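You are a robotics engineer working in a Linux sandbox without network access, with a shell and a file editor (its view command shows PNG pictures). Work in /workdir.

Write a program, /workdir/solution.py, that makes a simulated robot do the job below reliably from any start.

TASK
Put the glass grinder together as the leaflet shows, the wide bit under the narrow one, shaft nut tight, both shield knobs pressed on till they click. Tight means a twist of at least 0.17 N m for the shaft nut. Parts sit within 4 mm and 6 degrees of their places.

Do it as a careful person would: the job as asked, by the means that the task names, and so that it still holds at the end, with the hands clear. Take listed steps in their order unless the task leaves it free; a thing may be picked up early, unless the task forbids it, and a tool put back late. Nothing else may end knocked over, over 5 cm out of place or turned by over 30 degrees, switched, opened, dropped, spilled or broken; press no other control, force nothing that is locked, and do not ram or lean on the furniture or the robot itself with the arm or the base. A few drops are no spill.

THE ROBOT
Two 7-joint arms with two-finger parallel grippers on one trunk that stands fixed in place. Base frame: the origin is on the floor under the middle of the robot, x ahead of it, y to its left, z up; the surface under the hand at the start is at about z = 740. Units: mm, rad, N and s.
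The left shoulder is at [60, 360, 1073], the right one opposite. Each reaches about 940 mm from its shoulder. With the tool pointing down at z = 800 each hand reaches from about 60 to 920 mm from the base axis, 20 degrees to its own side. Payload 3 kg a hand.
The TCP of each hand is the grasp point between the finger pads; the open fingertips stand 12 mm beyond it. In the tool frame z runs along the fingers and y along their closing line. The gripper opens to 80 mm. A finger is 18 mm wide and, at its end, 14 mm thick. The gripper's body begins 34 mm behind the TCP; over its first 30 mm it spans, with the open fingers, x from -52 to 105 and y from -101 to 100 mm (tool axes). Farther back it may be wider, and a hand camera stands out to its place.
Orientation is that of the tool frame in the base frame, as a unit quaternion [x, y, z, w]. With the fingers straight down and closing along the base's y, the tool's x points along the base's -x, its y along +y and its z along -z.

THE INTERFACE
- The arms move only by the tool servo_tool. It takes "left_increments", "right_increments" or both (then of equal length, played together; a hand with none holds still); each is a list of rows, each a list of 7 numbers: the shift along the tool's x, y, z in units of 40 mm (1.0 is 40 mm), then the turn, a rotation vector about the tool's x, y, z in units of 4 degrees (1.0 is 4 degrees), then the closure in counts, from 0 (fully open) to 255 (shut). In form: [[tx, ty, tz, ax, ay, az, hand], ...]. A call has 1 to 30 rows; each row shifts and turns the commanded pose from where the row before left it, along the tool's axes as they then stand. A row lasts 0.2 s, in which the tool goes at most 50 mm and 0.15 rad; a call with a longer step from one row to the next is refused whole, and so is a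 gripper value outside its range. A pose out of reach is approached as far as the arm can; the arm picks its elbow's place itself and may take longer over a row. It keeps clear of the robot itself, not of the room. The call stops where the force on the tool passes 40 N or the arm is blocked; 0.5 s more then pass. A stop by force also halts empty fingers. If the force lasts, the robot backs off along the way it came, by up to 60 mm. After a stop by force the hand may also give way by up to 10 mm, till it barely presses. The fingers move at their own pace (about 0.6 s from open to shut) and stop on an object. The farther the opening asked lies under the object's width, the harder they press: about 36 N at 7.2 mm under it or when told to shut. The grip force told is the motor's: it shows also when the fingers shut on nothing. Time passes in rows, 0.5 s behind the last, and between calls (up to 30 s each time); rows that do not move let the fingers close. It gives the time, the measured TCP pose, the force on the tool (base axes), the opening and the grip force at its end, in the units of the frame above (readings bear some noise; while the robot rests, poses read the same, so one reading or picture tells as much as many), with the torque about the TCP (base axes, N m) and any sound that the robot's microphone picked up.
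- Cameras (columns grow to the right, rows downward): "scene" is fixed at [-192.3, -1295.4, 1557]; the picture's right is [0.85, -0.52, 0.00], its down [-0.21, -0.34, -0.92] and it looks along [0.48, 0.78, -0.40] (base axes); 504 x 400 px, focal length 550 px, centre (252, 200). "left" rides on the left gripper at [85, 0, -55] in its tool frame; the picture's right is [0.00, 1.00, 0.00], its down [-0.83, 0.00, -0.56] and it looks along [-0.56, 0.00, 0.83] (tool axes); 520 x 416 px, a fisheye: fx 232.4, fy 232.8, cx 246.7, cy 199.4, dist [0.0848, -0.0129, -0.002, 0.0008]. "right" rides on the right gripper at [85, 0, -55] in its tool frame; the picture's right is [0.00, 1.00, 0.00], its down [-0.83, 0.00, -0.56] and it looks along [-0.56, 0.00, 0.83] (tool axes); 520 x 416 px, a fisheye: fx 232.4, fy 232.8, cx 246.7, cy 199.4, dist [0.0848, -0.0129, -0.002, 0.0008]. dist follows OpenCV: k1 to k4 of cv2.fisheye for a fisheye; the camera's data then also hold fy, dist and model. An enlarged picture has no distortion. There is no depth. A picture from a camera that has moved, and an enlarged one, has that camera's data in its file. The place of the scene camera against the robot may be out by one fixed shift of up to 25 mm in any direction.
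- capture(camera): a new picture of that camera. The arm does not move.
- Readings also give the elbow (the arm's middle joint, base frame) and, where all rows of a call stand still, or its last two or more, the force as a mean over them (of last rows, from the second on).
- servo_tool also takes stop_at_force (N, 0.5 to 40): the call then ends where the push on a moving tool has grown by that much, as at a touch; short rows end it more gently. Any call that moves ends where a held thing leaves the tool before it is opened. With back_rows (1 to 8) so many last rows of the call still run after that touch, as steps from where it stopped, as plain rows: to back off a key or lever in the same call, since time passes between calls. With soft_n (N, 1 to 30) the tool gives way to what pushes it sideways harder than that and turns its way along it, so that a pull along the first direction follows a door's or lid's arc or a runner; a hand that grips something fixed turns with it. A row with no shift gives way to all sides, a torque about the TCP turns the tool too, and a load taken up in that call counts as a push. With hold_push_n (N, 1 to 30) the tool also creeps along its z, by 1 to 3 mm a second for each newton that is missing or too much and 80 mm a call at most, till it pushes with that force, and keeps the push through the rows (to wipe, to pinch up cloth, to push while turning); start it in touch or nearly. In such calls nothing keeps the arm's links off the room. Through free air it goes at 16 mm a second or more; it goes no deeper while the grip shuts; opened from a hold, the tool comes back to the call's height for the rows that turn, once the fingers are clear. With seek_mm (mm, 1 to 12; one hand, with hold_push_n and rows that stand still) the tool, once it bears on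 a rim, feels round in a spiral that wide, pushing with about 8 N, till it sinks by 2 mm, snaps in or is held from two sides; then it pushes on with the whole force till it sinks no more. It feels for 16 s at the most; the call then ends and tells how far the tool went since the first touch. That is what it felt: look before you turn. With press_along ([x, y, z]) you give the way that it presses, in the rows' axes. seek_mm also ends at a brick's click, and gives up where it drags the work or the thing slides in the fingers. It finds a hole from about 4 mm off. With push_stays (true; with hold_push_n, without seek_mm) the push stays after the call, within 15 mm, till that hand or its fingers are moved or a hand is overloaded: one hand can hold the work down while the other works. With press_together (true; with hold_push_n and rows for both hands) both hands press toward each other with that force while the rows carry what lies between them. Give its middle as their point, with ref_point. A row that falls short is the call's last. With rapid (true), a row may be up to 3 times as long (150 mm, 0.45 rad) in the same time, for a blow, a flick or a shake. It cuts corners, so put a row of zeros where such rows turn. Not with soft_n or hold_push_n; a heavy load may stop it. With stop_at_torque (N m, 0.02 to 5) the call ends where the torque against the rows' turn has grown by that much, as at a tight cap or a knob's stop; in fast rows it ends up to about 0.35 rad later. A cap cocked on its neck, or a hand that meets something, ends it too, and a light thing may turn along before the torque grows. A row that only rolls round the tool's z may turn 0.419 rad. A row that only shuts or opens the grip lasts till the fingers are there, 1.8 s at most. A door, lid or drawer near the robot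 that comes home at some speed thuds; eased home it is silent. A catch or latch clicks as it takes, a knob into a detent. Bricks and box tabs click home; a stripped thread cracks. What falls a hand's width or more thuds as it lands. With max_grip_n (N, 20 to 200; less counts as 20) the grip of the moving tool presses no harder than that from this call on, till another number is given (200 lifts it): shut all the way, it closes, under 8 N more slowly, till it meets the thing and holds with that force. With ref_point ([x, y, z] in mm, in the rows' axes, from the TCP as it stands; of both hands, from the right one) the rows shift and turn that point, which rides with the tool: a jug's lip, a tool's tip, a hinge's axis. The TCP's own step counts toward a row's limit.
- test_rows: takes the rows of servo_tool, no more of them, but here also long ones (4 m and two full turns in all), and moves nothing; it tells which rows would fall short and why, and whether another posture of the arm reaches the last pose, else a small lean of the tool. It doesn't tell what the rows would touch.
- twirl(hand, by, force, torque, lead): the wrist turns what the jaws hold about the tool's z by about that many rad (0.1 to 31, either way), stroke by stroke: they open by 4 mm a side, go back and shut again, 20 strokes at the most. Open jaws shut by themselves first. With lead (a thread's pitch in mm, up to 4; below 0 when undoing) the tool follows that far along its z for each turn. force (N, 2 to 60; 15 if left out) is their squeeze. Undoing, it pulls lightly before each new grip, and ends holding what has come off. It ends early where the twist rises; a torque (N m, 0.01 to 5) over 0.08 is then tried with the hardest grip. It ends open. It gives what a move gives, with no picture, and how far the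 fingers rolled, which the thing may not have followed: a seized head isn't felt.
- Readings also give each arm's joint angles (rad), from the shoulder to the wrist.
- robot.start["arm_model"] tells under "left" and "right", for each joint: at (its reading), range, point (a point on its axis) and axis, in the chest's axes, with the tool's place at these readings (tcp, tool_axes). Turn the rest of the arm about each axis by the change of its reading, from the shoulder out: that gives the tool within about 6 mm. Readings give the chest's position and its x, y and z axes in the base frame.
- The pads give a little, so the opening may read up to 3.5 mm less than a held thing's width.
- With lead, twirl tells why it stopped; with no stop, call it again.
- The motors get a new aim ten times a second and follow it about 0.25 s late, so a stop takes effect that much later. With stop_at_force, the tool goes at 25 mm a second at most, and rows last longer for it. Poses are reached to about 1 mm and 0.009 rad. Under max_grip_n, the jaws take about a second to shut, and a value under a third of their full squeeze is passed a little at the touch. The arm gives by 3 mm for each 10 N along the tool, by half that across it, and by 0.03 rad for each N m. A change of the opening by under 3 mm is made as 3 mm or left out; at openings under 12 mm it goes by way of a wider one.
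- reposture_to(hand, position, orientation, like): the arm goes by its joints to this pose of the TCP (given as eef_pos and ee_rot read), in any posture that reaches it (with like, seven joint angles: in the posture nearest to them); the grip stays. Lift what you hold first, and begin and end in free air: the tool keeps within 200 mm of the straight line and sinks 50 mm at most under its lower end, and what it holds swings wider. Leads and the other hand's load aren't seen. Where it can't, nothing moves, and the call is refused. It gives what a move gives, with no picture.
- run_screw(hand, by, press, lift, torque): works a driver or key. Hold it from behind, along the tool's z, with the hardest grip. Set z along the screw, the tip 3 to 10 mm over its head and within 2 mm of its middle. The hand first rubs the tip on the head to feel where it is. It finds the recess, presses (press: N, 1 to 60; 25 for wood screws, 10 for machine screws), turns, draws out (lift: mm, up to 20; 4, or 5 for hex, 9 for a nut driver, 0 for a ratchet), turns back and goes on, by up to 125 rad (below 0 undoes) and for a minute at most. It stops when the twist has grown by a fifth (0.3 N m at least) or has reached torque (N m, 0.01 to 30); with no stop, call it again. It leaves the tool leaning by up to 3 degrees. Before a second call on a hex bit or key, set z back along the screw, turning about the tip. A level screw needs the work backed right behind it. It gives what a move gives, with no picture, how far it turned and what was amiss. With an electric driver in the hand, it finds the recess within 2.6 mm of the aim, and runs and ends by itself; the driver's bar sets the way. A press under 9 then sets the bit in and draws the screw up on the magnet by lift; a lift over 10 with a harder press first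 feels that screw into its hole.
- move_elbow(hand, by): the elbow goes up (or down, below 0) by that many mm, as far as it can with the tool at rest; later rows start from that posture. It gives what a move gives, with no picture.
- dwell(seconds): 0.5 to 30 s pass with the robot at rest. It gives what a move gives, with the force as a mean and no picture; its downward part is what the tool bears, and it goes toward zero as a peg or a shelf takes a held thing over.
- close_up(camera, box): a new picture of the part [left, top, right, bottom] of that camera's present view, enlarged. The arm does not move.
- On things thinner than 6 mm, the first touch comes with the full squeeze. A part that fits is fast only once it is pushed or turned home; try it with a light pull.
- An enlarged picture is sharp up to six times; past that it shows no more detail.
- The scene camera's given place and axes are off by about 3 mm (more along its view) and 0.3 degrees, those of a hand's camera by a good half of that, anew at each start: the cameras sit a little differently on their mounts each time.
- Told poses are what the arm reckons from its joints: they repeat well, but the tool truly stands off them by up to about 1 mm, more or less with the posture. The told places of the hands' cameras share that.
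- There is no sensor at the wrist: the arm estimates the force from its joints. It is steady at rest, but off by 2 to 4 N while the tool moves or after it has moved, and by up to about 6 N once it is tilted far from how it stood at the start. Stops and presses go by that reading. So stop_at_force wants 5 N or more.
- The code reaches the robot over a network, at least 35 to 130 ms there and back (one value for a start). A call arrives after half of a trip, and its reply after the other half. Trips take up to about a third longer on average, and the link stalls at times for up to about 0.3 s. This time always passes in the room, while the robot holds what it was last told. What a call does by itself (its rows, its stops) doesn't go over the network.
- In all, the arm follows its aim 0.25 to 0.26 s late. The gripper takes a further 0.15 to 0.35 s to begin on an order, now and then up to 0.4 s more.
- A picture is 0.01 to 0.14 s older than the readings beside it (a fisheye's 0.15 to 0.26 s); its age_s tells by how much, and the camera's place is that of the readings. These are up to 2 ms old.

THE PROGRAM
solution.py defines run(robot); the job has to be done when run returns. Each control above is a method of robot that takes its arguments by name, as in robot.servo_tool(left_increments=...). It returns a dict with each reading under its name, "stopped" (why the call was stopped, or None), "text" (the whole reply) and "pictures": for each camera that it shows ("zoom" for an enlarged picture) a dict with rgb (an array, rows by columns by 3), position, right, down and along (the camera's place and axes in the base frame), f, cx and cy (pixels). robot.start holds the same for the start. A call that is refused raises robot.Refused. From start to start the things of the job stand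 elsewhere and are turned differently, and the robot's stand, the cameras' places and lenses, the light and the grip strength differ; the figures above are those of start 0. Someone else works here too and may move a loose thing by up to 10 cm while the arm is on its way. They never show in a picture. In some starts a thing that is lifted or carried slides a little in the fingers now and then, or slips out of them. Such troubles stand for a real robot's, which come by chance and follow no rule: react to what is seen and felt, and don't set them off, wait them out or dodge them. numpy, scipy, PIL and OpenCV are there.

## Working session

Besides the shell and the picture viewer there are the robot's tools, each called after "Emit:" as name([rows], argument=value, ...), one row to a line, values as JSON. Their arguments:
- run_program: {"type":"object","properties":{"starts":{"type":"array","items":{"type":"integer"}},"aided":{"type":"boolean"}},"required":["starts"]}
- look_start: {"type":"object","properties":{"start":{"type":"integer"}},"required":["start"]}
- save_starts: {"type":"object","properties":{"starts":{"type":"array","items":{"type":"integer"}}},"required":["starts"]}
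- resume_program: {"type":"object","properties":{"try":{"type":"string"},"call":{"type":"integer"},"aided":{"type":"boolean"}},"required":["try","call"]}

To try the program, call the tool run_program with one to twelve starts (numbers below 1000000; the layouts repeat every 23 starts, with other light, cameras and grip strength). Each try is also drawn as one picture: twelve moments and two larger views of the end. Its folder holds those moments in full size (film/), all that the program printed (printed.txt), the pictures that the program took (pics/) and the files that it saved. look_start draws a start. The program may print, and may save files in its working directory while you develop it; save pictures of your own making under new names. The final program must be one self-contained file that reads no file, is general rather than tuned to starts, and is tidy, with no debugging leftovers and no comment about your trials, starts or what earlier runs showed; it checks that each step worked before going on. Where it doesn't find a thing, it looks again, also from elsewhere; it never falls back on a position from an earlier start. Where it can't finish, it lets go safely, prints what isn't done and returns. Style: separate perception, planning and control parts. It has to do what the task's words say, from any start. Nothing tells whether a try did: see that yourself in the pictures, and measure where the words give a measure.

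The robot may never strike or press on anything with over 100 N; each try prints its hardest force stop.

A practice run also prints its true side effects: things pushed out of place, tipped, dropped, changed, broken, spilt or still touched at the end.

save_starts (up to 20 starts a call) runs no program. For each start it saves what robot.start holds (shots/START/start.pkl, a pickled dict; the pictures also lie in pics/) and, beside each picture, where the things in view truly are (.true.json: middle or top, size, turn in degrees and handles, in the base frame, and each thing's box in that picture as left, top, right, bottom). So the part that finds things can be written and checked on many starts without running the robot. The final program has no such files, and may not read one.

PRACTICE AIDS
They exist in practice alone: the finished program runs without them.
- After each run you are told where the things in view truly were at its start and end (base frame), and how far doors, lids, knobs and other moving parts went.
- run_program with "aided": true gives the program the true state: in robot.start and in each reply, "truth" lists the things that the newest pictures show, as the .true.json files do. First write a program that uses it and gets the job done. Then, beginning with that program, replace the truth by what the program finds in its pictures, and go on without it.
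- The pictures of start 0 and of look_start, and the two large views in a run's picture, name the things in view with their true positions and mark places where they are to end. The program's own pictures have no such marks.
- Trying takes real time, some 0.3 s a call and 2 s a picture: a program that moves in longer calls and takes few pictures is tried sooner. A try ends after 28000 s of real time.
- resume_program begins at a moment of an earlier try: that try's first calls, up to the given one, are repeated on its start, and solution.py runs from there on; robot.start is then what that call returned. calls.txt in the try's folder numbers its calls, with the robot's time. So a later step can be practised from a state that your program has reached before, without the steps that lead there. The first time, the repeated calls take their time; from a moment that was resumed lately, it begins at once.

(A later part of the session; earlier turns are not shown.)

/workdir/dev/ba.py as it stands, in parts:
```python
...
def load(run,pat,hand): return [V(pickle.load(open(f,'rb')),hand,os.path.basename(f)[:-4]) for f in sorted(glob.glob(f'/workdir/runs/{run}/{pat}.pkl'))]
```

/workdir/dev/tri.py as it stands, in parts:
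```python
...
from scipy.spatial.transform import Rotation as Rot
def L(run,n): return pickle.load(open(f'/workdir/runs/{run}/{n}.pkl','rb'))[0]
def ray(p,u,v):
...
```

```bash
cd /workdir; cat src/kin.py; cat dev/lib1.py; cat dev/build.py
```

```text
from geom import *

# ======================================================================
# PLANNING: kinematics
# ======================================================================

DOWNWARD = turn(Y, 180)


def tool_pose(position, yaw=0.0, lean=0.0):
    """A hand over a point; its camera looks toward yaw, and lean tips the fingers that way."""
    return shift(*position) @ turn(Z, yaw) @ turn(Y, -lean) @ DOWNWARD


def lean_and_yaw(pose):
    """Splits a hand's orientation into a lean from straight down (rotation vector) and a yaw."""
    axis = np.cross(-Z, pose[:3, 2])
    lean = unit(axis) * math.radians(angle_between(-Z, pose[:3, 2]))
    upright = cv2.Rodrigues(-lean)[0] @ pose[:3, :3]
    return lean, heading(-upright[:, 0])


class Kinematics:
    """One arm's joints, for many poses at a time."""

    def __init__(self, start, hand):
        model = start["arm_model"][hand]
        chest = frame(Rotation.from_matrix(np.transpose(start["chest axes"])).as_matrix(), start["chest position"])
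        self.at = np.array(model["at"])
        self.low, self.high = np.transpose(model["range"])
        self.points = carry(chest, model["point"])
        self.axes = unit(np.array(model["axis"]) @ chest[:3, :3].T)
        self.tool = chest @ frame(Rotation.from_matrix(np.transpose(model["tool_axes"])).as_matrix(), model["tcp"])
        self.skew = np.array([np.cross(np.eye(3), axis) for axis in self.axes])
        self.shoulder = self.points[0]
        self.mirror = float(np.sign(self.axes[0, 2]))

    def forward(self, joints):
        """Tool poses, joint points and joint axes."""
        count = len(joints)
        rotation, origin = np.tile(np.eye(3), (count, 1, 1)), np.zeros((count, 3))
        points, axes = np.zeros((2, count, 7, 3))
        angles = (joints - self.at)[:, :, None, None]
        steps = np.eye(3) + np.sin(angles) * self.skew + (1 - np.cos(angles)) * (self.skew @ self.skew)
        for k in range(7):
            points[:, k] = rotation @ self.points[k] + origin
            axes[:, k] = rotation @ self.axes[k]
            rotation = rotation @ steps[:, k]
            origin = points[:, k] - rotation @ self.points[k]
        poses = np.tile(np.eye(4), (count, 1, 1))
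        poses[:, :3, :3] = rotation @ self.tool[:3, :3]
        poses[:, :3, 3] = rotation @ self.tool[:3, 3] + origin
        return poses, points, axes

    def _converge(self, targets, joints, rounds, pull):
        """Damped least squares; pull draws the elbow toward the plane above the shoulder."""
        lever = 300.0
        for _ in range(rounds):
            poses, points, axes = self.forward(joints)
            error = np.hstack([(targets[:, :3, 3] - poses[:, :3, 3]) / lever,
                               rotvec(targets[:, :3, :3] @ poses[:, :3, :3].transpose(0, 2, 1))])
            jacobian = np.concatenate([np.cross(axes, poses[:, None, :3, 3] - points) / lever, axes], 2)
            wish = np.zeros_like(joints)
            wish[:, 2] = -pull * joints[:, 2]
            rest = error - np.einsum("nji,nj->ni", jacobian, wish)
            square = jacobian.transpose(0, 2, 1) @ jacobian + 2e-3 * np.eye(6)
            step = wish + (jacobian @ np.linalg.solve(square, rest[:, :, None]))[:, :, 0]
            joints = joints + step / np.maximum(1, np.abs(step).max(1, keepdims=True) / 0.35)
            joints[:, :6] = np.clip(joints[:, :6], self.low[:6], self.high[:6])
            joints[:, 3] = np.maximum(joints[:, 3], 0.56)
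        return joints, np.linalg.norm(error, axis=1) * lever

    def spare(self, joints):
        """How far the joints are from their ends and from a stretched elbow (rad)."""
        room = np.minimum(joints - self.low, self.high - joints)
        return np.minimum(room.min(-1), joints[..., 3] - 0.56)

    def solve(self, targets):
        """Elbow-up postures for the poses, and the room that each leaves (negative: out of reach)."""
        targets = np.asarray(targets)
        way = targets[:, :3, 3] - self.shoulder
        bearing = np.arctan2(way[:, 1], way[:, 0])
        yaws = np.radians([lean_and_yaw(pose)[1] for pose in targets])
        joints = np.tile([0.0, 0.35, 0.0, 1.8, 0.0, 1.0, 0.0], (len(targets), 1))
        joints[:, 0], joints[:, 6] = self.mirror * bearing, self.mirror * (bearing - yaws)
        joints, _ = self._converge(targets, joints, 14, 0.5)
        joints, error = self._converge(targets, joints, 8, 0.0)
        middle = (self.low[6] + self.high[6]) / 2
        joints[:, 6] = (joints[:, 6] - middle + math.pi) % (2 * math.pi) - math.pi + middle
        return joints, np.where(error < 1.0, self.spare(joints), -error / 100)

    def track(self, joints, path):
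        """The postures along a path of close poses, from a given posture, and the least room on it."""
        postures, room = [], np.inf
        joints = np.array([joints], float)
        for pose in path:
            joints, _ = self._converge(pose[None], joints, 2, 0.1)
            joints, error = self._converge(pose[None], joints, 2, 0.0)
            postures.append(joints[0])
            room = min(room, self.spare(joints[0]) if error[0] < 4 else -1.0)
        return np.array(postures), room


def straight(a, b, step=40.0, swing=7.0):
    """Poses from a (left out) to b, at most step mm and swing degrees apart."""
    distance, angle = gap(a, b)
    count = max(1, math.ceil(distance / step), math.ceil(angle / swing))
    return [between(a, b, (k + 1) / count) for k in range(count)]


def sweep(a, b, yaw_change, step=40.0, swing=7.0):
    """Like straight, but the hand turns round by about yaw_change degrees."""
    (lean_a, yaw_a), (lean_b, yaw_b) = lean_and_yaw(a), lean_and_yaw(b)
    change = yaw_change + (yaw_b - yaw_a - yaw_change + 180) % 360 - 180
    angle = abs(change) + math.degrees(length(lean_b - lean_a))
    count = max(1, math.ceil(gap(a, b)[0] / step), math.ceil(angle / swing))
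    path = []
    for share in (np.arange(count) + 1) / count:
        lean = cv2.Rodrigues(lean_a + share * (lean_b - lean_a))[0]
        rotation = lean @ (turn(Z, yaw_a + share * change) @ DOWNWARD)[:3, :3]
        path.append(frame(rotation, a[:3, 3] + share * (b[:3, 3] - a[:3, 3])))
    return path


def yaw_change(kinematics, start, end):
    """About how far the hand turns round the vertical between two postures (degrees)."""
    bearings = []
    for joints in (start, end):
        points = kinematics.forward(np.array([joints], float))[1][0]
        bearings.append(heading(points[4] - points[0]) - math.degrees(kinematics.mirror * (joints[6] + joints[4] * 0.5)))
    return bearings[1] - bearings[0]
import pickle
np.set_printoptions(precision=2,suppress=True,linewidth=170)
MOUNT=frame(Rotation.from_matrix(np.array([[0,1,0],[-.8253,0,-.5647],[-.5647,0,.8253]]).T).as_matrix(),(85,0,-55.2))
class Bot:
    def __init__(s,robot):
        s.r=robot; s.last=robot.start; s.g={'left':0,'right':0}
        s.K={h:Kinematics(robot.start,h) for h in s.g}
    def pose(s,h): return frame(Rotation.from_quat(s.last[h+'_ee_rot']).as_matrix(),s.last[h+'_eef_pos'])
    def q(s,h): return np.array(s.last[h+'_joint angles'])
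    def send(s,h,path,**k):
        cur=s.pose(h);rows=[]
        for p in path:
            d=inverse(cur)@p;rows.append([float(v) for v in (*(d[:3,3]/40),*(np.degrees(rotvec(d[:3,:3]))/4),s.g[h])]);cur=p
        for i in range(0,len(rows),30):
            s.last=s.r.servo_tool(**{h+'_increments':rows[i:i+30]},**k)
            if s.last['stopped']: break
        return s.last
    def move(s,h,T,dwell=0.7):
        q,room=s.K[h].solve([T])
        if room[0]<0.05: print('unreachable',h,T[:3,3],room); return False
        s.send(h,sweep(s.pose(h),T,yaw_change(s.K[h],s.q(h),q[0])))
        if s.last['stopped']: print('stopped',s.last['stopped'])
        if dwell: s.last=s.r.dwell(seconds=dwell)
        if gap(s.pose(h),T)[0]>3: print('err',h,gap(s.pose(h),T),s.q(h),q[0])
        return True
    def line(s,h,T,step=40,**k): return s.send(h,straight(s.pose(h),T,step),**k)
    def grip(s,h,w,**k):
        s.g[h]=float(np.clip(255*(1-w/80.1),0,255));s.last=s.r.servo_tool(**{h+'_increments':[[0,0,0,0,0,0,s.g[h]]]},**k);return s.last
    def shot(s,h,name,box=None):
        r=s.r.capture(camera=h) if box is None else s.r.close_up(camera=h,box=box)
        pic=r['pictures'][h if box is None else 'zoom']
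        pickle.dump((pic,{k:v for k,v in s.last.items() if k.startswith(h)},h),open(name+'.pkl','wb'))
        return pic
    def zoom(s,h,name,P,rad):
        Q=carry(inverse(s.pose(h)@MOUNT),P);r=np.hypot(*Q[:2])+1e-9;t=np.arctan2(r,Q[2]);k=[0.0848,-0.0129,-0.002,0.0008]
        u,v=np.array([246.7,199.4])+232.5*t*(1+k[0]*t**2+k[1]*t**4+k[2]*t**6+k[3]*t**8)*Q[:2]/r
        w=max(43,232*np.arctan(rad/length(Q)))
        return s.shot(h,name,[int(max(0,u-w)),int(max(0,v-w)),int(min(520,u+w)),int(min(416,v+w))])
    def view(s,h,name,P,rad,dist,az,lean):
        T=tool_pose((0,0,0),az,lean);c=T@MOUNT
        if not s.move(h,moved(T,np.array(P,float)-c[:3,2]*dist-c[:3,3])): return False
        s.zoom(h,name,P,rad);return True
import sys,re
mods=sys.argv[1:]
out=[]
for m in mods:
    s=open(m).read()
    s=re.sub(r'^from (geom|kin|parts|vision|survey|plan|control|job|space|scene) import \*\n','',s,flags=re.M)
    out.append(s.strip('\n'))
open('/workdir/solution.py','w').write('\n\n\n'.join(out)+'\n')
```

```bash
cd /workdir; cat dev/ba.py; cat dev/pmodels.py; cat dev/fit1.py; cat dev/mont.py; ls runs/009_start0 | head -150 | tr '\n' ' '
```

```text
import sys,pickle,glob,os; sys.path.insert(0,'/workdir/src')
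from geom import *
np.set_printoptions(precision=2,suppress=True,linewidth=170)
MOUNT=frame(Rotation.from_matrix(np.array([[0,1,0],[-.8253,0,-.5647],[-.5647,0,.8253]]).T).as_matrix(),(85,0,-55))
FS={'left':0.,'right':0.};FSIG=[0.01]
class V:
    def __init__(s,data,hand,name=''):
        pic,rd,hand=data
        s.hand=hand;s.name=name;s.rgb=pic['rgb'];s.f=pic['f'];s.c=np.array([pic['cx'],pic['cy']])
        Rm=np.stack([pic['right'],pic['down'],pic['along']],1)
        s.told=frame(Rotation.from_matrix(Rm).as_matrix(),pic['position'])
        s.tool=frame(s.told[:3,:3]@MOUNT[:3,:3].T,rd[hand+'_eef_pos']);s.told=s.tool@MOUNT;s.width=rd[hand+'_grip_width']
        I=cv2.GaussianBlur(np.log(s.rgb.astype(np.float32)+20),(0,0),0.9)
        s.gx=cv2.Scharr(I,-1,1,0)/32;s.gy=cv2.Scharr(I,-1,0,1)/32
    def proj(s,P,cal):
        Q=carry(inverse(s.told@cal),P); return Q[:,:2]/Q[:,2:]*s.f*(1+FS[s.hand])+s.c-0.5
def measure(v,uv,n,reach):
    st=np.arange(-reach-1,reach+2,dtype=float);t=np.stack([-n[:,1],n[:,0]],1)
    g=0;h=0
    for o in(-2,0,2):
        q=(uv[:,None]+st[None,:,None]*n[:,None]+o*t[:,None]).astype(np.float32)
        gx=cv2.remap(v.gx,q,None,cv2.INTER_LINEAR);gy=cv2.remap(v.gy,q,None,cv2.INTER_LINEAR)
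        g=g+gx*n[:,None,:1]+gy*n[:,None,1:];h=h+gx*t[:,None,:1]+gy*t[:,None,1:]
    m=np.linalg.norm(g,axis=2)/3;k=np.linalg.norm(h,axis=2)/3
    mid=m[:,1:-1];pk=(mid>=m[:,:-2])&(mid>m[:,2:])&(mid>2*k[:,1:-1])&(mid>0.015)
    sc=pk*np.sqrt(mid)*np.exp(-st[1:-1]**2/(2*(reach*0.6)**2))
    j=sc.argmax(1);i=np.arange(len(j));a,b,c=m[i,j],m[i,j+1],m[i,j+2]
    return st[j+1]+0.5*(a-c)/(a-2*b+c-1e-9),np.where(sc[i,j]>0,b,0)
def gk(v): return (v.hand,)+tuple(np.round(v.tool[:3,3]))
def calm(c): return nudged(np.eye(4),c,np.zeros(3))
def visible(shape,pose,v,cal,others=()):
    eye=carry(inverse(pose),(v.told@cal)[:3,3])
    P,T,w,con,idx=shape.outline(eye)
    W=carry(pose,P);uv=v.proj(W,cal)
    ok=(uv>4).all(1)&(uv<np.array(v.rgb.shape[1::-1])-5).all(1)&~shape.hides(P,eye)
    for sh,po in others: ok&=~sh.hides(carry(inverse(po),W),carry(inverse(po),(v.told@cal)[:3,3]))
    return P[ok],T[ok],w[ok],idx[ok]
def pts(shape,pose,v,cal,idx):
    P,T,w,con,i2=shape.outline(carry(inverse(pose),(v.told@cal)[:3,3]))
    F=np.full((len(shape.edges),3),np.nan);F[i2]=P
    return carry(pose,F[idx])
def ba(objs,cals,reaches,free_cal=True,vsig=0.25):
    # obj: dict(build,p,free,pose,views,sig)
    for v in sum([o['views'] for o in objs],[]):
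        if not hasattr(v,'d'): v.d=np.zeros(6)
    for o in objs:
        for k in o['free']: o['p'][k]+=np.random.uniform(-.02,.02)
    vs=list({id(v):v for o in objs for v in o['views']}.values())
    groups=sorted({gk(v) for v in vs})
    for it,reach in enumerate(reaches):
        hands=sorted(cals);n=7*len(hands);g0=n;n+=3*len(groups)
        for o in objs: o['i']=n;n+=6+len(o['free'])
        A=np.zeros((n,n));b=np.zeros(n);rs=[]
        for o in objs:
            sh=o['build'](o['p']);dsh=[]
            for k in o['free']:
                for e in(1e-3,-1e-3):
                    q=dict(o['p']);q[k]+=e;s2=o['build'](q)
                    if len(s2.edges)==len(sh.edges):break
                dsh.append((s2,e))
            for v in o['views']:
                cal=calm(cals[v.hand]); cam=v.told@cal
                P,T,w,idx=visible(sh,o['pose'],v,cal)
                if len(P)<5: continue
                W=carry(o['pose'],P);uv=v.proj(W,cal)
                t=unit(v.proj(carry(o['pose'],P+0.01*T),cal)-uv);nn=np.stack([-t[:,1],t[:,0]],1)
                px=v.f/np.linalg.norm(W-cam[:3,3],axis=1).mean()
                r=max(2,int(round(reach*px)))
                d,st=measure(v,uv,nn,r)
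                JP=np.stack([((v.proj(W+0.01*e,cal)-uv)*nn).sum(1)/0.01 for e in np.eye(3)],1)
                J=np.zeros((len(P),n));h=6*hands.index(v.hand)
                Rc=cam[:3,:3]
                J[:,h:h+3]=-JP@Rc;J[:,h+3:h+6]=-np.cross(W-cam[:3,3],JP)@Rc
                J[:,6*len(hands)+hands.index(v.hand)]=((uv-v.c)*nn).sum(1)
                gi=g0+3*groups.index(gk(v));J[:,gi:gi+3]=-JP
                i=o['i'];J[:,i:i+3]=JP;J[:,i+3:i+6]=np.cross(W-o['pose'][:3,3],JP)
                for k,(s2,e) in enumerate(dsh): J[:,i+6+k]=np.nan_to_num(((pts(s2,o['pose'],v,cal,idx)-W)*JP).sum(1)/e)
                J[:,i+6:]=np.clip(J[:,i+6:],-3*px,3*px)
                ww=w*(st/(st+0.05))/(1+(d/(0.35*r))**2)*0.3
                A+=J.T@(J*ww[:,None]);b+=J.T@(ww*d);rs+=list(d[(st>0)&(w>.5)])
        for k,hn in enumerate(hands):
            pr=1/np.array([2,2,4,.004,.004,.004])**2 if free_cal else np.full(6,1e12)
            A[6*k:6*k+6,6*k:6*k+6]+=np.diag(pr);b[6*k:6*k+6]-=pr*cals[hn]*free_cal
        for k,hn in enumerate(hands): j=6*len(hands)+k;A[j,j]+=1/FSIG[0]**2;b[j]-=FS[hn]/FSIG[0]**2
        for k,g in enumerate(groups):
            v=[v for v in vs if gk(v)==g][0]
            A[g0+3*k:g0+3*k+3,g0+3*k:g0+3*k+3]+=np.eye(3)/vsig**2;b[g0+3*k:g0+3*k+3]-=v.d[:3]/vsig**2
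        for o in objs:
            i=o['i'];pr=1/np.array(o.get('sig',[9,9,.05,.0005,.0005,.1]))**2
            A[i:i+6,i:i+6]+=np.diag(pr)
            if 'z' in o: b[i+2]-=pr[2]*(o['pose'][2,3]-o['z'])
            for k in range(len(o['free'])): A[i+6+k,i+6+k]+=4
        x=np.linalg.solve(A,b)
        for k,hn in enumerate(hands): cals[hn]=cals[hn]+x[6*k:6*k+6];FS[hn]+=x[6*len(hands)+k]
        newg=[]
        for k,g in enumerate(groups):
            for v in [v for v in vs if gk(v)==g]: newg.append((v,x[g0+3*k:g0+3*k+3]))
        for v,dx in newg: v.d[:3]+=dx;v.told[:3,3]+=dx
        groups=sorted({gk(v) for v in vs})
        for o in objs:
            i=o['i'];o['pose']=nudged(o['pose'],x[i:i+6],o['pose'][:3,3])
            for k,nm in enumerate(o['free']): o['p'][nm]+=x[i+6+k]
    print(FS,'median res px',np.median(np.abs(rs)),{h:(c[:3],np.degrees(c[3:])) for h,c in cals.items()})
    for o in objs: print(o['build'].__name__,o['pose'][:3,3],round(heading(o['pose'][:3,0]),2),{k:round(float(o['p'][k]),2) for k in o['free']})
def draw(o,v,cals,scale=1.5):
    cal=calm(cals[v.hand]);sh=o['build'](o['p']);P,T,w,idx=visible(sh,o['pose'],v,cal)
    im=cv2.resize((255*(v.rgb[:,:,::-1]/255.)**0.7).astype(np.uint8),None,fx=scale,fy=scale,interpolation=cv2.INTER_CUBIC)
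    for (a,b),ww in zip((v.proj(carry(o['pose'],P),cal)+0.5)*scale,w): cv2.circle(im,(int(a),int(b)),1,(0,0,255) if ww>.4 else (0,255,0),-1)
    return im[::-1,::-1]
def load(run,pat,hand): return [V(pickle.load(open(f,'rb')),hand,os.path.basename(f)[:-4]) for f in sorted(glob.glob(f'/workdir/runs/{run}/{pat}.pkl'))]
import sys; sys.path.insert(0,'/workdir/src')
from geom import *
S=(-1,1)
def housing(p):
    s=Shape(2.5)
    h=p['h']
    s.box((-p['hx'],p['hx']),(p['hy0'],p['hy1']),(0,h),p['hr'],foot=0.3)
    s.turned([(0,h),(p['cr'],h),(p['cr'],p['cz']),(p['sr'],p['cz']),(p['sr'],p['sz']),(p['tr'],p['sz']+.01),(p['tr'],p['tz']-p['tc']),(p['tr']-p['tc'],p['tz']),(0,p['tz'])])
    for a in S:
        s.turned([(0,h),(p['kr'],h),(p['kr'],p['kz']),(p['ki']+p['kc'],p['kz']),(p['ki'],p['kz']-p['kc']),(p['ki'],h)],(a*p['kx'],0))
        for b in S:
            s.box((a*p['l1a'],a*p['l1b']),(b*p['l1c'],b*p['l1d']),(h,p['lz']),p['lr'])
            s.box((a*p['l2a'],a*p['l2b']),(b*p['l2c'],b*p['l2d']),(h,p['lz']),p['lr'])
            s.box((a*p['nx']+b*p['g'],a*p['nx']+b*p['go']),(p['ny0'],p['ny1']),(h,p['wz']),p['wr'])
        s.box((-p['wx'],p['wx']),(p['wy']+a*p['g'],p['wy']+a*p['go']),(h,p['wz']),p['wr'])
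    return s
def tray(p):
    s=Shape(2.0)
    x,y,h,w,f=p['x'],p['y'],p['h'],p['w'],p['f']
    s.box((-x,x),(-y,y),(0,f),0.3,weight=0.3)
    s.turned([(0,f),(p['hr'],f),(p['hr'],p['hz']),(p['hi'],p['hz']),(p['hi'],f)])
    for a in S:
        s.box((a*x,a*(x-w)),(-y,y),(f,h),p['wr'])
        s.box((-x+w,x-w),(a*y,a*(y-w)),(f,h),p['wr'])
        for b in S:
            s.turned([(0,f),(p['pr'],f),(p['pr'],p['pz']),(p['qr'],p['pz']),(p['qr'],p['qz']-p['qc']),(p['qr']-p['qc'],p['qz']),(0,p['qz'])],(a*p['px'],b*p['py']))
            s.box((-p['ox'],p['ox']),(a*p['cy']+b*p['iy'],a*p['cy']+b*p['oy']),(f,p['kz']),p['kr'])
            s.box((b*p['ix'],b*p['ox']),(a*p['cy']-p['iy'],a*p['cy']+p['iy']),(f,p['kz']),p['kr'])
    return s
def grid(p):
    s=Shape(2.0)
    x0,x1,y,t=p['x0'],p['x1'],p['y'],p['t']
    nx,ny=p['nx'],p['ny']
    s.box((nx,x1-p['rw']),(-y,y),(0,t),0,weight=0)
    for z,n in((0,-Z),(t,Z)):
        s.line((nx,-ny,z),(nx,ny,z),n,-X)
        for a in S:
            s.line((x0,a*y,z),(x1-4,a*y,z),n,a*Y).line((x0,a*ny,z),(x0,a*y,z),n,-X).line((x0,a*ny,z),(nx,a*ny,z),n,-a*Y)
    for a in S:
        s.box((x0,nx),(a*ny,a*y),(0,t),0,weight=0)
        s.circle(p['r1'],p['hz'],at=(p['h1'],a*p['hy']))
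        s.circle(p['r2'],p['hz'],at=(p['h2'],a*p['hy2']))
    s.box((x1-p['rw'],x1),(-y,y),(0,p['h']),p['rr'])
    return s
def shield(p):
    s=Shape(2.5)
    s.box((-p['x'],p['x']),(-p['y'],p['y']),(0,p['t']),0)
    s.box((-p['hx'],p['hx']),(-p['hy'],p['hy']),(p['t'],p['h']),p['hr'])
    for a in S: s.circle(p['r'],p['t'],at=(a*p['kx'],0))
    return s
from ba import *
from pmodels import *
r='009_start0'
H=dict(build=housing,p=dict(h=70,hx=120,hy0=-90,hy1=100,hr=3,cr=6.3,cz=87,sr=4,sz=139,tr=4,tz=150,tc=0.8,kr=10,kz=94,ki=6.4,kc=1.2,kx=106,l1a=91,l1b=95,l1c=55,l1d=75,l2a=68,l2b=88,l2c=76,l2d=80,lz=77,lr=1.8,nx=102.5,g=1.9,go=5.4,ny0=17,ny1=80,wz=84,wr=1.5,wx=84,wy=90),free=[],pose=flat_pose(665,185.5,740,-0.7),views=load(r,'H*','left'),z=740)
T=dict(build=tray,p=dict(x=90,y=75,h=25,w=3,f=4,wr=.3,hr=11,hz=15,hi=7.3,pr=5.5,pz=25,qr=3,qz=30,qc=.8,px=68,py=52,ox=15.5,ix=12.5,cy=23,iy=8.6,oy=11.6,kz=11,kr=1),free=[],pose=flat_pose(564.5,450,740,41.5),views=load(r,'T*','left'),z=740)
G=dict(build=grid,p=dict(x0=-44.5,x1=44.5,y=75,t=5,nx=-28.5,ny=34,rw=3,h=17,rr=1,r1=3.6,r2=3.3,hz=4.5,h1=23,h2=-5,hy=52,hy2=52),free=[],pose=flat_pose(765,392,740,8),views=load(r,'G*','left'),z=740)
Sh=dict(build=shield,p=dict(x=120,y=40,t=4,hx=30,hy=6,h=20,hr=1.5,r=4,kx=106),free=[],pose=flat_pose(563.5,656.5,740,3),views=[v for v in load(r,'S*','left') if v.name[1]!='3'],z=740)
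objs=[H,T,G,Sh];cals={'left':np.array([0,0,2.,0,0,0])}
ba([T,Sh],cals,[5,4,3,3,2,2,1.5,1])
ba(objs,cals,[3,2,2,1.5,1,1])
for o in objs: o['free']=[k for k in o['p'] if k not in('hr' if o is not T else '','lr','wr','kr' if o is T else '','rr','tc','qc') and not(o in(T,Sh,G) and k in('x','y'))]
ba(objs,cals,[3,3,2,2,2,1.5,1.5,1.5,1,1,1,1,.7,.7,.5,.5])
pickle.dump((objs,cals),open('fit1.pk','wb'))
print([ (v.name,v.d[:3]) for o in objs for v in o['views'] if '_' not in v.name])
g=lambda o,n:draw(o,[v for v in o['views'] if v.name==n][0],cals)
cv2.imwrite('/tmp/l1.png',np.vstack([np.hstack([g(H,'H2_1'),g(H,'H5_3')]),np.hstack([g(T,'T1_0'),g(G,'G1_0')])]))
import sys
from PIL import Image
# usage: mont.py out cols rot files...
out,cols,rot=sys.argv[1],int(sys.argv[2]),int(sys.argv[3])
ims=[Image.open(f).convert('RGB').rotate(rot,expand=True) for f in sys.argv[4:]]
w=max(i.width for i in ims);h=max(i.height for i in ims)
W=Image.new('RGB',(w*cols,h*((len(ims)+cols-1)//cols)))
for k,i in enumerate(ims): W.paste(i,((k%cols)*w,(k//cols)*h))
W.save(out)
B0.pkl B0_0.pkl B0_1.pkl B0_2.pkl B1.pkl B1_0.pkl B1_1.pkl B1_2.pkl B2.pkl B2_0.pkl B2_1.pkl B2_2.pkl B3.pkl B3_0.pkl B3_1.pkl B3_2.pkl B4.pkl B4_0.pkl B4_1.pkl B4_2.pkl Fl0_0.pkl Fl0_2.pkl Fl16_0.pkl Fl16_2.pkl Fl40_0.pkl Fl40_2.pkl Fl80_0.pkl Fl80_2.pkl Fr0_0.pkl Fr0_2.pkl Fr16_0.pkl Fr16_2.pkl Fr40_0.pkl Fr40_2.pkl Fr80_0.pkl Fr80_2.pkl G0.pkl G0_0.pkl G1.pkl G1_0.pkl G2.pkl G2_0.pkl G3.pkl G3_0.pkl H0.pkl H0_0.pkl H0_1.pkl H0_2.pkl H0_3.pkl H0_4.pkl H1.pkl H1_0.pkl H1_1.pkl H1_2.pkl H1_3.pkl H1_4.pkl H2.pkl H2_0.pkl H2_1.pkl H2_2.pkl H2_3.pkl H2_4.pkl H3.pkl H3_0.pkl H3_1.pkl H3_2.pkl H3_3.pkl H3_4.pkl H4.pkl H4_0.pkl H4_1.pkl H4_2.pkl H4_3.pkl H4_4.pkl H5.pkl H5_0.pkl H5_1.pkl H5_2.pkl H5_3.pkl H5_4.pkl H6.pkl H6_0.pkl H6_1.pkl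 H6_2.pkl H6_3.pkl H6_4.pkl K0.pkl K0_0.pkl K1.pkl K1_0.pkl K2.pkl K2_0.pkl K3.pkl K3_0.pkl L0.pkl L1.pkl S0.pkl S0_0.pkl S0_1.pkl S1.pkl S1_0.pkl S1_1.pkl S2.pkl S2_0.pkl S2_1.pkl S3.pkl S3_0.pkl S3_1.pkl T0.pkl T0_0.pkl T0_1.pkl T1.pkl T1_0.pkl T1_1.pkl T2.pkl T2_0.pkl T2_1.pkl T3.pkl T3_0.pkl T3_1.pkl T4.pkl T4_0.pkl T4_1.pkl calls.txt fe0.pkl fe1.pkl fe2.pkl fi0.pkl fi1.pkl film film.png g0.pkl g0_0.pkl g1.pkl g1_0.pkl g2.pkl g2_0.pkl kn1.pkl kn2.pkl nb0.pkl nb1.pkl nb2.pkl nut0.pkl nut1.pkl nut2.pkl pics printed.txt se0.pkl se1.pkl se2.pkl 
```

```bash
cd /workdir; rm -f dev/fit1.pk; cat dev/e1.py; python3 lay2.py | head -60; cat lay2.py; ls shots/0 shots/0/pics; df -h /workdir | tail -1
```

```text
def run(robot):
    b=Bot(robot)
    b.move('right',tool_pose((450,-400,1080)))
    H=np.array([665,186,810.])
    for k,(az,pitch) in enumerate([(0,-25),(0,10),(-50,0),(-100,0),(-150,-5),(50,0),(90,0)]):
        if not b.view('left','H%d'%k,H,150,300,az,pitch): continue
        for j,(dx,dy) in enumerate([(-85,-40),(-85,45),(85,-40),(85,45),(0,0)]):
            b.zoom('left','H%d_%d'%(k,j),H+(dx,dy,40*(j==4)),58)
    T=np.array([564,450,755.])
    for k,(az,pitch) in enumerate([(41,-30),(41,5),(-49,0),(-139,0),(100,0)]):
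        if not b.view('left','T%d'%k,T,115,230,az,pitch): continue
        b.zoom('left','T%d_0'%k,T,45)
        b.zoom('left','T%d_1'%k,carry(flat_pose(*T,41),[70,55,0]),45)
    G=np.array([765,392,748.])
    for k,(az,pitch) in enumerate([(8,-20),(8,10),(-80,0),(90,0)]):
        if not b.view('left','G%d'%k,G,90,200,az,pitch): continue
        b.zoom('left','G%d_0'%k,carry(flat_pose(*G,8),[0,40,0]),50)
    S=np.array([563,656,750.])
    for k,(az,pitch) in enumerate([(3,-30),(3,0),(90,0),(-100,0)]):
        if not b.view('left','S%d'%k,S,130,240,az,pitch): continue
        b.zoom('left','S%d_0'%k,S,50)
        b.zoom('left','S%d_1'%k,carry(flat_pose(*S,3),[105,0,-8]),45)
    for h,P in (('left',(400,330,850)),('right',(400,-250,850))):
        b.move(h,tool_pose(np.array(P)+(0,0,150)));b.move(h,tool_pose(P))
        for c in (80,40,16,0,80):
            b.grip(h,c);b.last=robot.dwell(seconds=0.5)
            w=b.last[h+'_grip_width']
            for sg in (-1,1):
                b.zoom(h,'F%s%d_%d'%(h[0],c,sg+1),np.array(P)+(0,sg*(w/2+6),5),22)
        print('fine positioning',h)
        rng=np.random.default_rng(1)
        for trial in range(6):
            goal=tool_pose(np.array(P)+(100,0,50)+rng.uniform(-30,30,3),rng.uniform(-60,60))
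            b.move(h,goal);es=[gap(b.pose(h),goal)[0]];e=[b.pose(h)[:3,3]-goal[:3,3]]
            for it in range(3):
                if trial%2: b.send(h,[goal])
                else: b.send(h,[moved(goal,Z*3),moved(goal,Z*3),goal])
                b.last=robot.dwell(seconds=0.5);e.append(b.pose(h)[:3,3]-goal[:3,3])
            print(trial%2,*e)
        b.move(h,tool_pose(np.array(P)+(0,0,200)))
    b.move('left',tool_pose((450,500,1080)))
    for n,P,rad,views in [('wb',(585,-269,752),22,[(0,-25),(10,10),(100,0),(-80,0)]),('nb',(544,-246,750),22,[(0,-25),(30,10),(-80,0)]),
        ('nut',(710,-273,748),25,[(0,-25),(60,10),(-60,10)]),('kn',(828,-279,748),25,[(0,-15),(40,10),(-60,10)]),
        ('fe',(700,13,759),65,[(30,-15),(90,15),(60,0)]),('sp',(805,-13,761),35,[(40,0),(80,10)]),('fi',(744,-119,752),35,[(70,-10),(100,0)]),('se',(400,170,744),22,[(60,-10),(60,10),(110,10)])]:
        for k,(az,pitch) in enumerate(views):
            d=290
            b.view('right','%s%d'%(n,k),P,rad,d,az,pitch)
    B=np.array([615,-92,770.])
    for k,(az,pitch) in enumerate([(0,-25),(0,10),(80,5),(-70,5),(170,0)]):
        if not b.view('right','B%d'%k,B,170,350,az,pitch): continue
        b.zoom('right','B%d_0'%k,(672,-156,870),45)
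        b.zoom('right','B%d_1'%k,(672,-156,770),45)
        b.zoom('right','B%d_2'%k,(672,-50,770),45)
    K=np.array([853,-146,780.])
    for k,(az,pitch) in enumerate([(0,-5),(50,5),(-40,5),(70,10)]):
        if not b.view('right','K%d'%k,K,110,320,az,pitch): continue
        b.zoom('right','K%d_0'%k,K-(30,0,20),70)
    b.move('right',tool_pose((650,-250,1100),50,20)); b.shot('right','L0',[100,60,400,360])
    b.move('right',tool_pose((750,-350,1100),80,25)); b.shot('right','L1',[100,60,400,360])
    b.move('right',tool_pose((500,-150,1050)))
    for k,(az,dz) in enumerate([(0,0),(90,0),(-90,0)]):
        b.move('right',tool_pose((500,-150,1050),az))
        b.view('left','g%d'%k,(500,-150,1110),170,400,-90,55.6)
        b.zoom('left','g%d_0'%k,(500,-150,1080),70)
        print('g',k,b.pose('right'))
eye shield
   0:(563,656,750|-177,0) 1:(780,610,750|-27,0) 2:(659,722,750|-29,0) 3:(572,700,750|6,0) 4:(558,656,750|-28,0) 5:(600,603,750|-173,0) 6:(621,683,750|169,0) 7:(703,665,750|-136,0) 8:(639,602,750|-1,0) 9:(673,774,750|161,0) 10:(556,556,750|128,0) 11:(658,662,750|-21,0) 12:(597,756,750|164,0) 13:(785,581,750|23,0) 14:(564,659,750|-16,0) 15:(602,656,750|11,0) 16:(643,696,750|-160,0) 17:(606,648,750|-174,0) 18:(477,629,750|11,0) 19:(737,569,750|-14,0) 20:(666,614,750|0,0) 21:(649,660,750|15,0) 22:(646,624,750|-31,0)
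filler block
   0:(744,-119,752|79,90) 1:(558,-89,752|-117,0) 2:(729,-166,752|-36,0) 3:(587,91,748|-17,90) 4:(471,-175,752|131,0) 5:(918,-209,752|-28,0) 6:(867,-238,752|9,0) 7:(532,207,752|167,0) 8:(549,-288,748|31,90) 9:(518,287,752|78,0) 10:(473,127,752|-6,0) 11:(818,-265,752|-155,0) 12:(653,-156,752|170,0) 13:(650,-63,752|86,90) 14:(770,210,752|20,0) 15:(860,-239,752|180,0) 16:(901,-148,752|81,0) 17:(531,11,766|37,0) 18:(492,18,752|34,0) 19:(810,-356,752|-62,0) 20:(583,-381,752|83,0) 21:(508,-42,752|-85,0) 22:(830,172,752|136,0)
grinder housing
   0:(665,190,815|-1,0) 1:(740,141,815|-90,0) 2:(649,250,815|-91,0) 3:(650,253,815|15,0) 4:(703,196,815|-94,0) 5:(695,84,815|88,0) 6:(538,176,815|-172,0) 7:(697,212,815|-179,0) 8:(655,130,815|-90,0) 9:(654,295,815|-90,0) 10:(676,89,815|-176,0) 11:(594,211,815|-10,0) 12:(680,299,815|-3,0) 13:(655,80,815|-90,0) 14:(625,191,815|91,0) 15:(677,188,815|-92,0) 16:(622,182,815|-89,0) 17:(679,234,815|159,0) 18:(664,184,815|-88,0) 19:(542,91,815|9,0) 20:(548,49,815|172,0) 21:(662,184,815|-20,0) 22:(562,110,815|179,0)
narrow grinding bit
   0:(544,-246,750|91,0) 1:(638,-183,764|116,0) 2:(591,96,748|4,90) 3:(724,84,748|120,90) 4:(665,-87,764|-158,0) 5:(728,-135,750|-131,0) 6:(692,-88,764|-85,0) 7:(811,-25,750|150,0) 8:(489,-270,750|151,0) 9:(796,167,750|-94,0) 10:(463,-37,750|-44,0) 11:(693,-136,750|-168,0) 12:(522,263,750|-8,0) 13:(574,-362,750|-96,0) 14:(509,-144,750|135,0) 15:(804,-50,750|-78,0) 16:(735,34,750|78,0) 17:(624,-229,750|-26,0) 18:(614,-238,750|68,0) 19:(689,-345,750|-147,0) 20:(563,-329,748|2,90) 21:(485,70,750|-98,0) 22:(560,-56,750|88,0)
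narrow splash guard
   0:(850,-101,794|3,2) 0:(853,-146,794|3,2) 1:(879,-181,794|6,2) 1:(883,-226,794|6,2) 2:(900,-83,794|-4,2) 2:(903,-38,794|-4,2) 3:(882,-47,794|26,2) 3:(902,-87,794|26,2) 4:(835,-124,794|4,2) 4:(838,-169,794|4,2) 5:(818,-216,794|1,2) 5:(819,-261,794|1,2) 6:(843,-139,794|0,2) 6:(843,-94,794|0,2) 7:(785,-117,794|4,2) 7:(788,-162,794|4,2) 8:(834,-222,794|-12,2) 8:(843,-178,794|-12,2) 9:(834,-11,794|9,2) 9:(841,-55,794|9,2) 10:(844,-154,794|6,2) 10:(849,-199,794|6,2) 11:(846,-104,794|3,2) 11:(848,-149,794|3,2) 12:(812,5,794|6,2) 12:(817,-40,794|6,2) 13:(842,-272,794|-19,2) 13:(857,-230,794|-19,2) 14:(825,-141,794|-5,2) 14:(829,-97,794|-5,2) 15:(826,-96,794|2,2) 15:(827,-141,794|2,2) 16:(815,-138,794|0,2) 16:(815,-93,794|0,2) 17:(852,-152,794|-14,2) 17:(863,-108,794|-14,2) 18:(850,-105,794|15,2) 18:(862,-149,794|15,2) 19:(880,-204,794|10,2) 19:(888,-248,794|10,2) 20:(804,-196,794|0,2) 20:(805,-241,794|0,2) 21:(866,-118,794|-27,2) 21:(887,-78,794|-27,2) 22:(903,-151,794|-21,2) 22:(919,-109,794|-21,2)
shaft seal
   0:(400,170,744|-33,0) 1:(619,-94,758|-54,0) 2:(800,170,744|-42,0) 3:(461,313,744|-72,0) 4:(465,71,744|-35,0) 5:(466,12,744|124,0) 6:(638,-16,758|-125,0) 7:(507,-109,758|1,0) 8:(715,-7,744|-55,180) 9:(785,248,744|-106,0) 10:(615,-133,758|-162,0) 11:(777,99,744|-1,0) 12:(604,-12,758|84,0) 13:(452,-5,744|107,0) 14:(427,-55,744|-139,0) 15:(457,131,744|121,0) 16:(781,-267,744|-63,0) 17:(625,-316,744|41,0) 18:(571,31,751|-173,90) 19:(433,-285,744|171,0) 20:(747,-99,744|104,0) 21:(728,-74,744|173,0) 22:(579,-182,758|-31,0)
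shield post
   0:(672,-184,818|-91,0) 0:(673,-129,818|-91,0) 1:(730,-221,818|-89,0) 1:(730,-166,818|-89,0) 2:(675,-135,818|-90,0) 2:(675,-80,818|-90,0) 3:(675,-135,818|-90,0) 3:(675,-80,818|-90,0) 4:(686,-128,818|-89,0) 4:(687,-183,818|-89,0) 5:(587,-303,818|-100,0) 5:(596,-249,818|-100,0) 6:(682,-122,818|-89,0) 6:(683,-177,818|-89,0) 7:(653,-130,818|-89,0) 7:(654,-185,818|-89,0) 8:(675,-235,818|-90,0) 8:(675,-180,818|-90,0) 9:(636,5,818|-88,0) 9:(638,-50,818|-88,0) 10:(686,-260,818|-90,0) 10:(686,-205,818|-90,0) 11:(654,-132,818|-85,0) 11:(659,-187,818|-85,0) 12:(675,-85,818|-90,0) 12:(675,-30,818|-90,0) 13:(675,-285,818|-90,0) 13:(675,-230,818|-90,0) 14:(689,-175,818|-90,0) 14:(689,-120,818|-90,0) 15:(675,-185,818|-90,0) 15:(675,-130,818|-90,0) 16:(659,-128,818|-89,0) 16:(661,-183,818|-89,0) 17:(675,-185,818|-90,0) 17:(675,-130,818|-90,0) 18:(675,-185,818|-90,0) 18:(675,-130,818|-90,0) 19:(675,-285,818|-90,0) 19:(675,-230,818|-90,0) 20:(675,-285,818|-90,0) 20:(675,-230,818|-90,0) 21:(675,-185,818|-90,0) 21:(675,-130,818|-90,0) 22:(725,-235,818|-90,0) 22:(725,-180,818|-90,0)
straight fence
   0:(700,13,759|-161,10) 1:(720,-43,768|135,5) 2:(733,-209,752|179,0) 3:(552,-113,766|-87,0) 4:(682,-254,752|3,0) 5:(490,-279,766|153,0) 6:(539,-228,746|116,90) 7:(519,63,752|-164,0) 8:(614,-321,752|155,0) 9:(498,137,760|-14,8) 10:(476,-144,752|48,0) 11:(451,-140,746|-19,90) 12:(878,-154,752|18,0) 13:(490,-296,754|179,90) 14:(745,2,746|-95,90) 15:(477,27,752|-61,0) 16:(649,-283,752|109,0) 17:(492,138,752|72,0) 18:(747,13,754|-159,93) 19:(593,-370,746|-108,90) 20:(498,-200,752|70,0) 21:(604,-86,766|80,0) 22:(750,-306,752|-142,0)
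water tray
   0:(564,450,755|41,0) 1:(561,412,755|-3,0) 2:(533,495,755|-26,0) 3:(606,491,755|-94,0) 4:(537,439,755|95,0) 5:(536,354,755|152,0) 6:(538,458,755|-73,0) 7:(591,430,755|-98,0) 8:(577,372,755|-164,0) 9:(544,540,755|-178,0) 10:(539,293,755|-177,0) 11:(562,441,755|-86,0) 12:(520,545,755|14,0) 13:(560,326,755|-153,0) 14:(565,461,755|-84,0) 15:(543,444,755|-118,0) 16:(503,450,755|-136,0) 17:(555,496,755|173,0) 18:(565,447,755|-11,0) 19:(554,352,755|45,0) 20:(515,326,755|174,0) 21:(428,454,755|-120,0) 22:(543,373,755|124,0)
wick sponge
   0:(805,-13,761|-162,0) 1:(627,-286,761|-43,0) 2:(486,-147,761|61,0) 3:(774,43,761|-129,0) 4:(527,115,761|-41,0) 5:(682,-363,761|-110,0) 6:(503,-43,761|-24,0) 7:(476,-54,748|91,90) 8:(553,-5,752|-175,90) 9:(510,-141,761|31,0) 10:(528,-49,761|-171,0) 11:(800,-20,761|-3,0) 12:(508,-92,761|-127,0) 13:(796,117,761|53,0) 14:(485,10,761|99,0) 15:(622,46,762|95,54) 16:(495,139,761|-45,0) 17:(737,27,761|-9,0) 18:(516,122,761|-24,0) 19:(468,-165,761|90,0) 20:(774,75,761|37,0) 21:(874,-240,761|-128,0) 22:(774,-61,761|-25,0)
wide grinding bit
   0:(585,-269,752|155,0) 1:(834,-30,752|115,0) 2:(486,219,752|160,0) 3:(540,16,766|-156,0) 4:(765,-15,752|-8,0) 5:(436,-113,752|-100,90) 6:(480,14,752|-123,0) 7:(477,-180,752|90,90) 8:(785,40,752|15,0) 9:(533,-1,766|-113,0) 10:(561,-318,752|8,90) 11:(734,-236,752|170,0) 12:(728,87,752|-19,0) 13:(649,-324,752|153,0) 14:(841,-249,752|-167,0) 15:(750,21,752|158,0) 16:(495,-218,752|-22,0) 17:(486,-201,752|-168,0) 18:(527,-163,766|-94,0) 19:(723,-42,752|-96,0) 20:(649,-350,752|-48,0) 21:(483,-111,752|33,0) 22:(793,84,752|-130,0)
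wide splash guard
   0:(856,-191,794|3,2) 1:(887,-271,794|6,2) 2:(897,-128,794|-4,2) 3:(921,-128,794|26,2) 4:(841,-214,794|4,2) 5:(820,-306,794|1,2) 6:(842,-184,794|0,2) 7:(792,-207,794|4,2) 8:(824,-266,794|-12,2) 9:(848,-100,794|9,2) 10:(853,-244,794|6,2) 11:(851,-194,794|3,2) 12:(822,-85,794|6,2) 13:(828,-315,794|-19,2) 14:(821,-186,794|-5,2) 15:(829,-186,794|2,2) 16:(815,-183,794|0,2) 17:(842,-196,794|-14,2) 18:(873,-192,794|15,2) 19:(895,-293,794|10,2) 20:(805,-286,794|0,2) 21:(846,-159,794|-27,2) 22:(888,-193,794|-21,2)
work grid
   0:(765,392,748|8,0) 0:(780,605,748|-29,0) 1:(731,362,748|11,0) 1:(896,438,748|-95,0) 2:(717,532,748|6,0) 2:(897,616,748|120,0) 3:(760,515,748|0,0) 3:(906,526,748|-99,0) 4:(714,426,748|15,0) 4:(887,536,748|22,0) 5:(731,396,748|-179,0) 5:(889,374,748|-111,0) 6:(720,506,748|-16,0) 6:(920,519,748|-67,0) 7:(769,409,748|-8,0) 7:(929,467,748|96,0) 8:(770,437,748|7,0) 8:(927,453,748|-63,0) 9:(714,560,748|14,0) 9:(892,617,748|-5,0) 10:(755,390,748|10,0) 10:(940,475,748|-149,0) 11:(730,465,748|5,0) 11:(922,511,748|-155,0) 12:(708,499,748|-13,0) 12:(901,581,748|-153,0) 13:(768,333,748|6,0) 13:(896,396,748|-2,0) 14:(726,422,748|5,0) 14:(822,580,748|-74,0) 15:(759,472,748|-16,0) 15:(917,541,748|-88,0) 16:(735,459,748|-156,0) 16:(902,557,748|36,0) 17:(762,470,748|-6,0) 17:(902,635,748|-176,0) 18:(768,468,748|20,0) 18:(850,673,748|176,0) 19:(747,395,748|-10,0) 19:(885,382,748|-2,0) 20:(758,298,748|-20,0) 20:(901,513,748|143,0) 21:(697,466,748|1,0) 21:(892,602,748|-171,0) 22:(735,394,748|-15,0) 22:(907,566,748|17,0)
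import json,sys,pickle,collections
import numpy as np
D=collections.defaultdict(list)
for s in range(23):
    things={}
    for c in ['scene','left','right']:
        for t in json.load(open(f'shots/{s}/pics/000_{c}.true.json'))['things']:
            things[(t['name'],tuple(t['centre']))]=t
    for k in sorted(things):
        t=things[k]
        D[t['name']].append((s,*[int(v) for v in t['centre']],int(t['yaw']),t['tilt']))
for n,v in D.items():
    print(n); print('  ',' '.join('%d:(%d,%d,%d|%d,%d)'%x for x in v))
shots/0:
pics
start.pkl

shots/0/pics:
000_left.json
000_left.png
000_left.true.json
000_right.json
000_right.png
000_right.true.json
000_scene.json
000_scene.png
000_scene.true.json
/dev/vda        252G  2.0G   80G   3% /
```

View /workdir/start0/pics/000_scene.png

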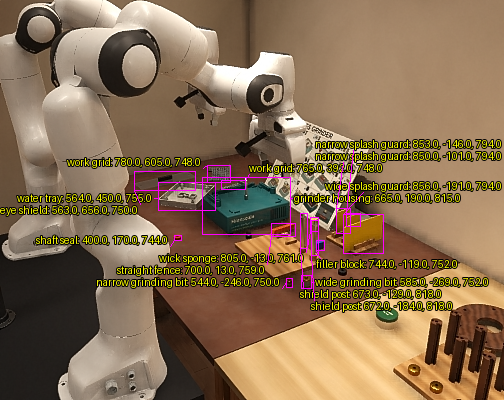

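```bash
cd /workdir; cat > dev/pm.py <<'E'
import sys,pickle,glob,cv2,numpy as np
# usage: pm.py out cols size run names...
out,cols,size,run=sys.argv[1],int(sys.argv[2]),int(sys.argv[3]),sys.argv[4]
ims=[]
for n in sys.argv[5:]:
    for f in sorted(glob.glob(f'/workdir/runs/{run}/{n}.pkl')):
        im=pickle.load(open(f,'rb'))[0]['rgb'][::-1,::-1,::-1]
        s=size/max(im.shape[:2]); im=cv2.resize(im,None,fx=s,fy=s,interpolation=cv2.INTER_AREA)
        c=np.zeros((size,size,3),np.uint8);c[:im.shape[0],:im.shape[1]]=im
        cv2.putText(c,f.split('/')[-1][:-4],(3,14),0,0.5,(255,255,255),1);ims.append(c)
while len(ims)%cols: ims.append(ims[0]*0)
cv2.imwrite(out,np.vstack([np.hstack(ims[i:i+cols]) for i in range(0,len(ims),cols)]))
E
python3 dev/pm.py /tmp/m.png 5 310 009_start0 'wb?' 'nb?' 'nut?' 'kn?' 'se?' 'fe?' 'sp?' 'fi?'
```

```text
(no output)
```

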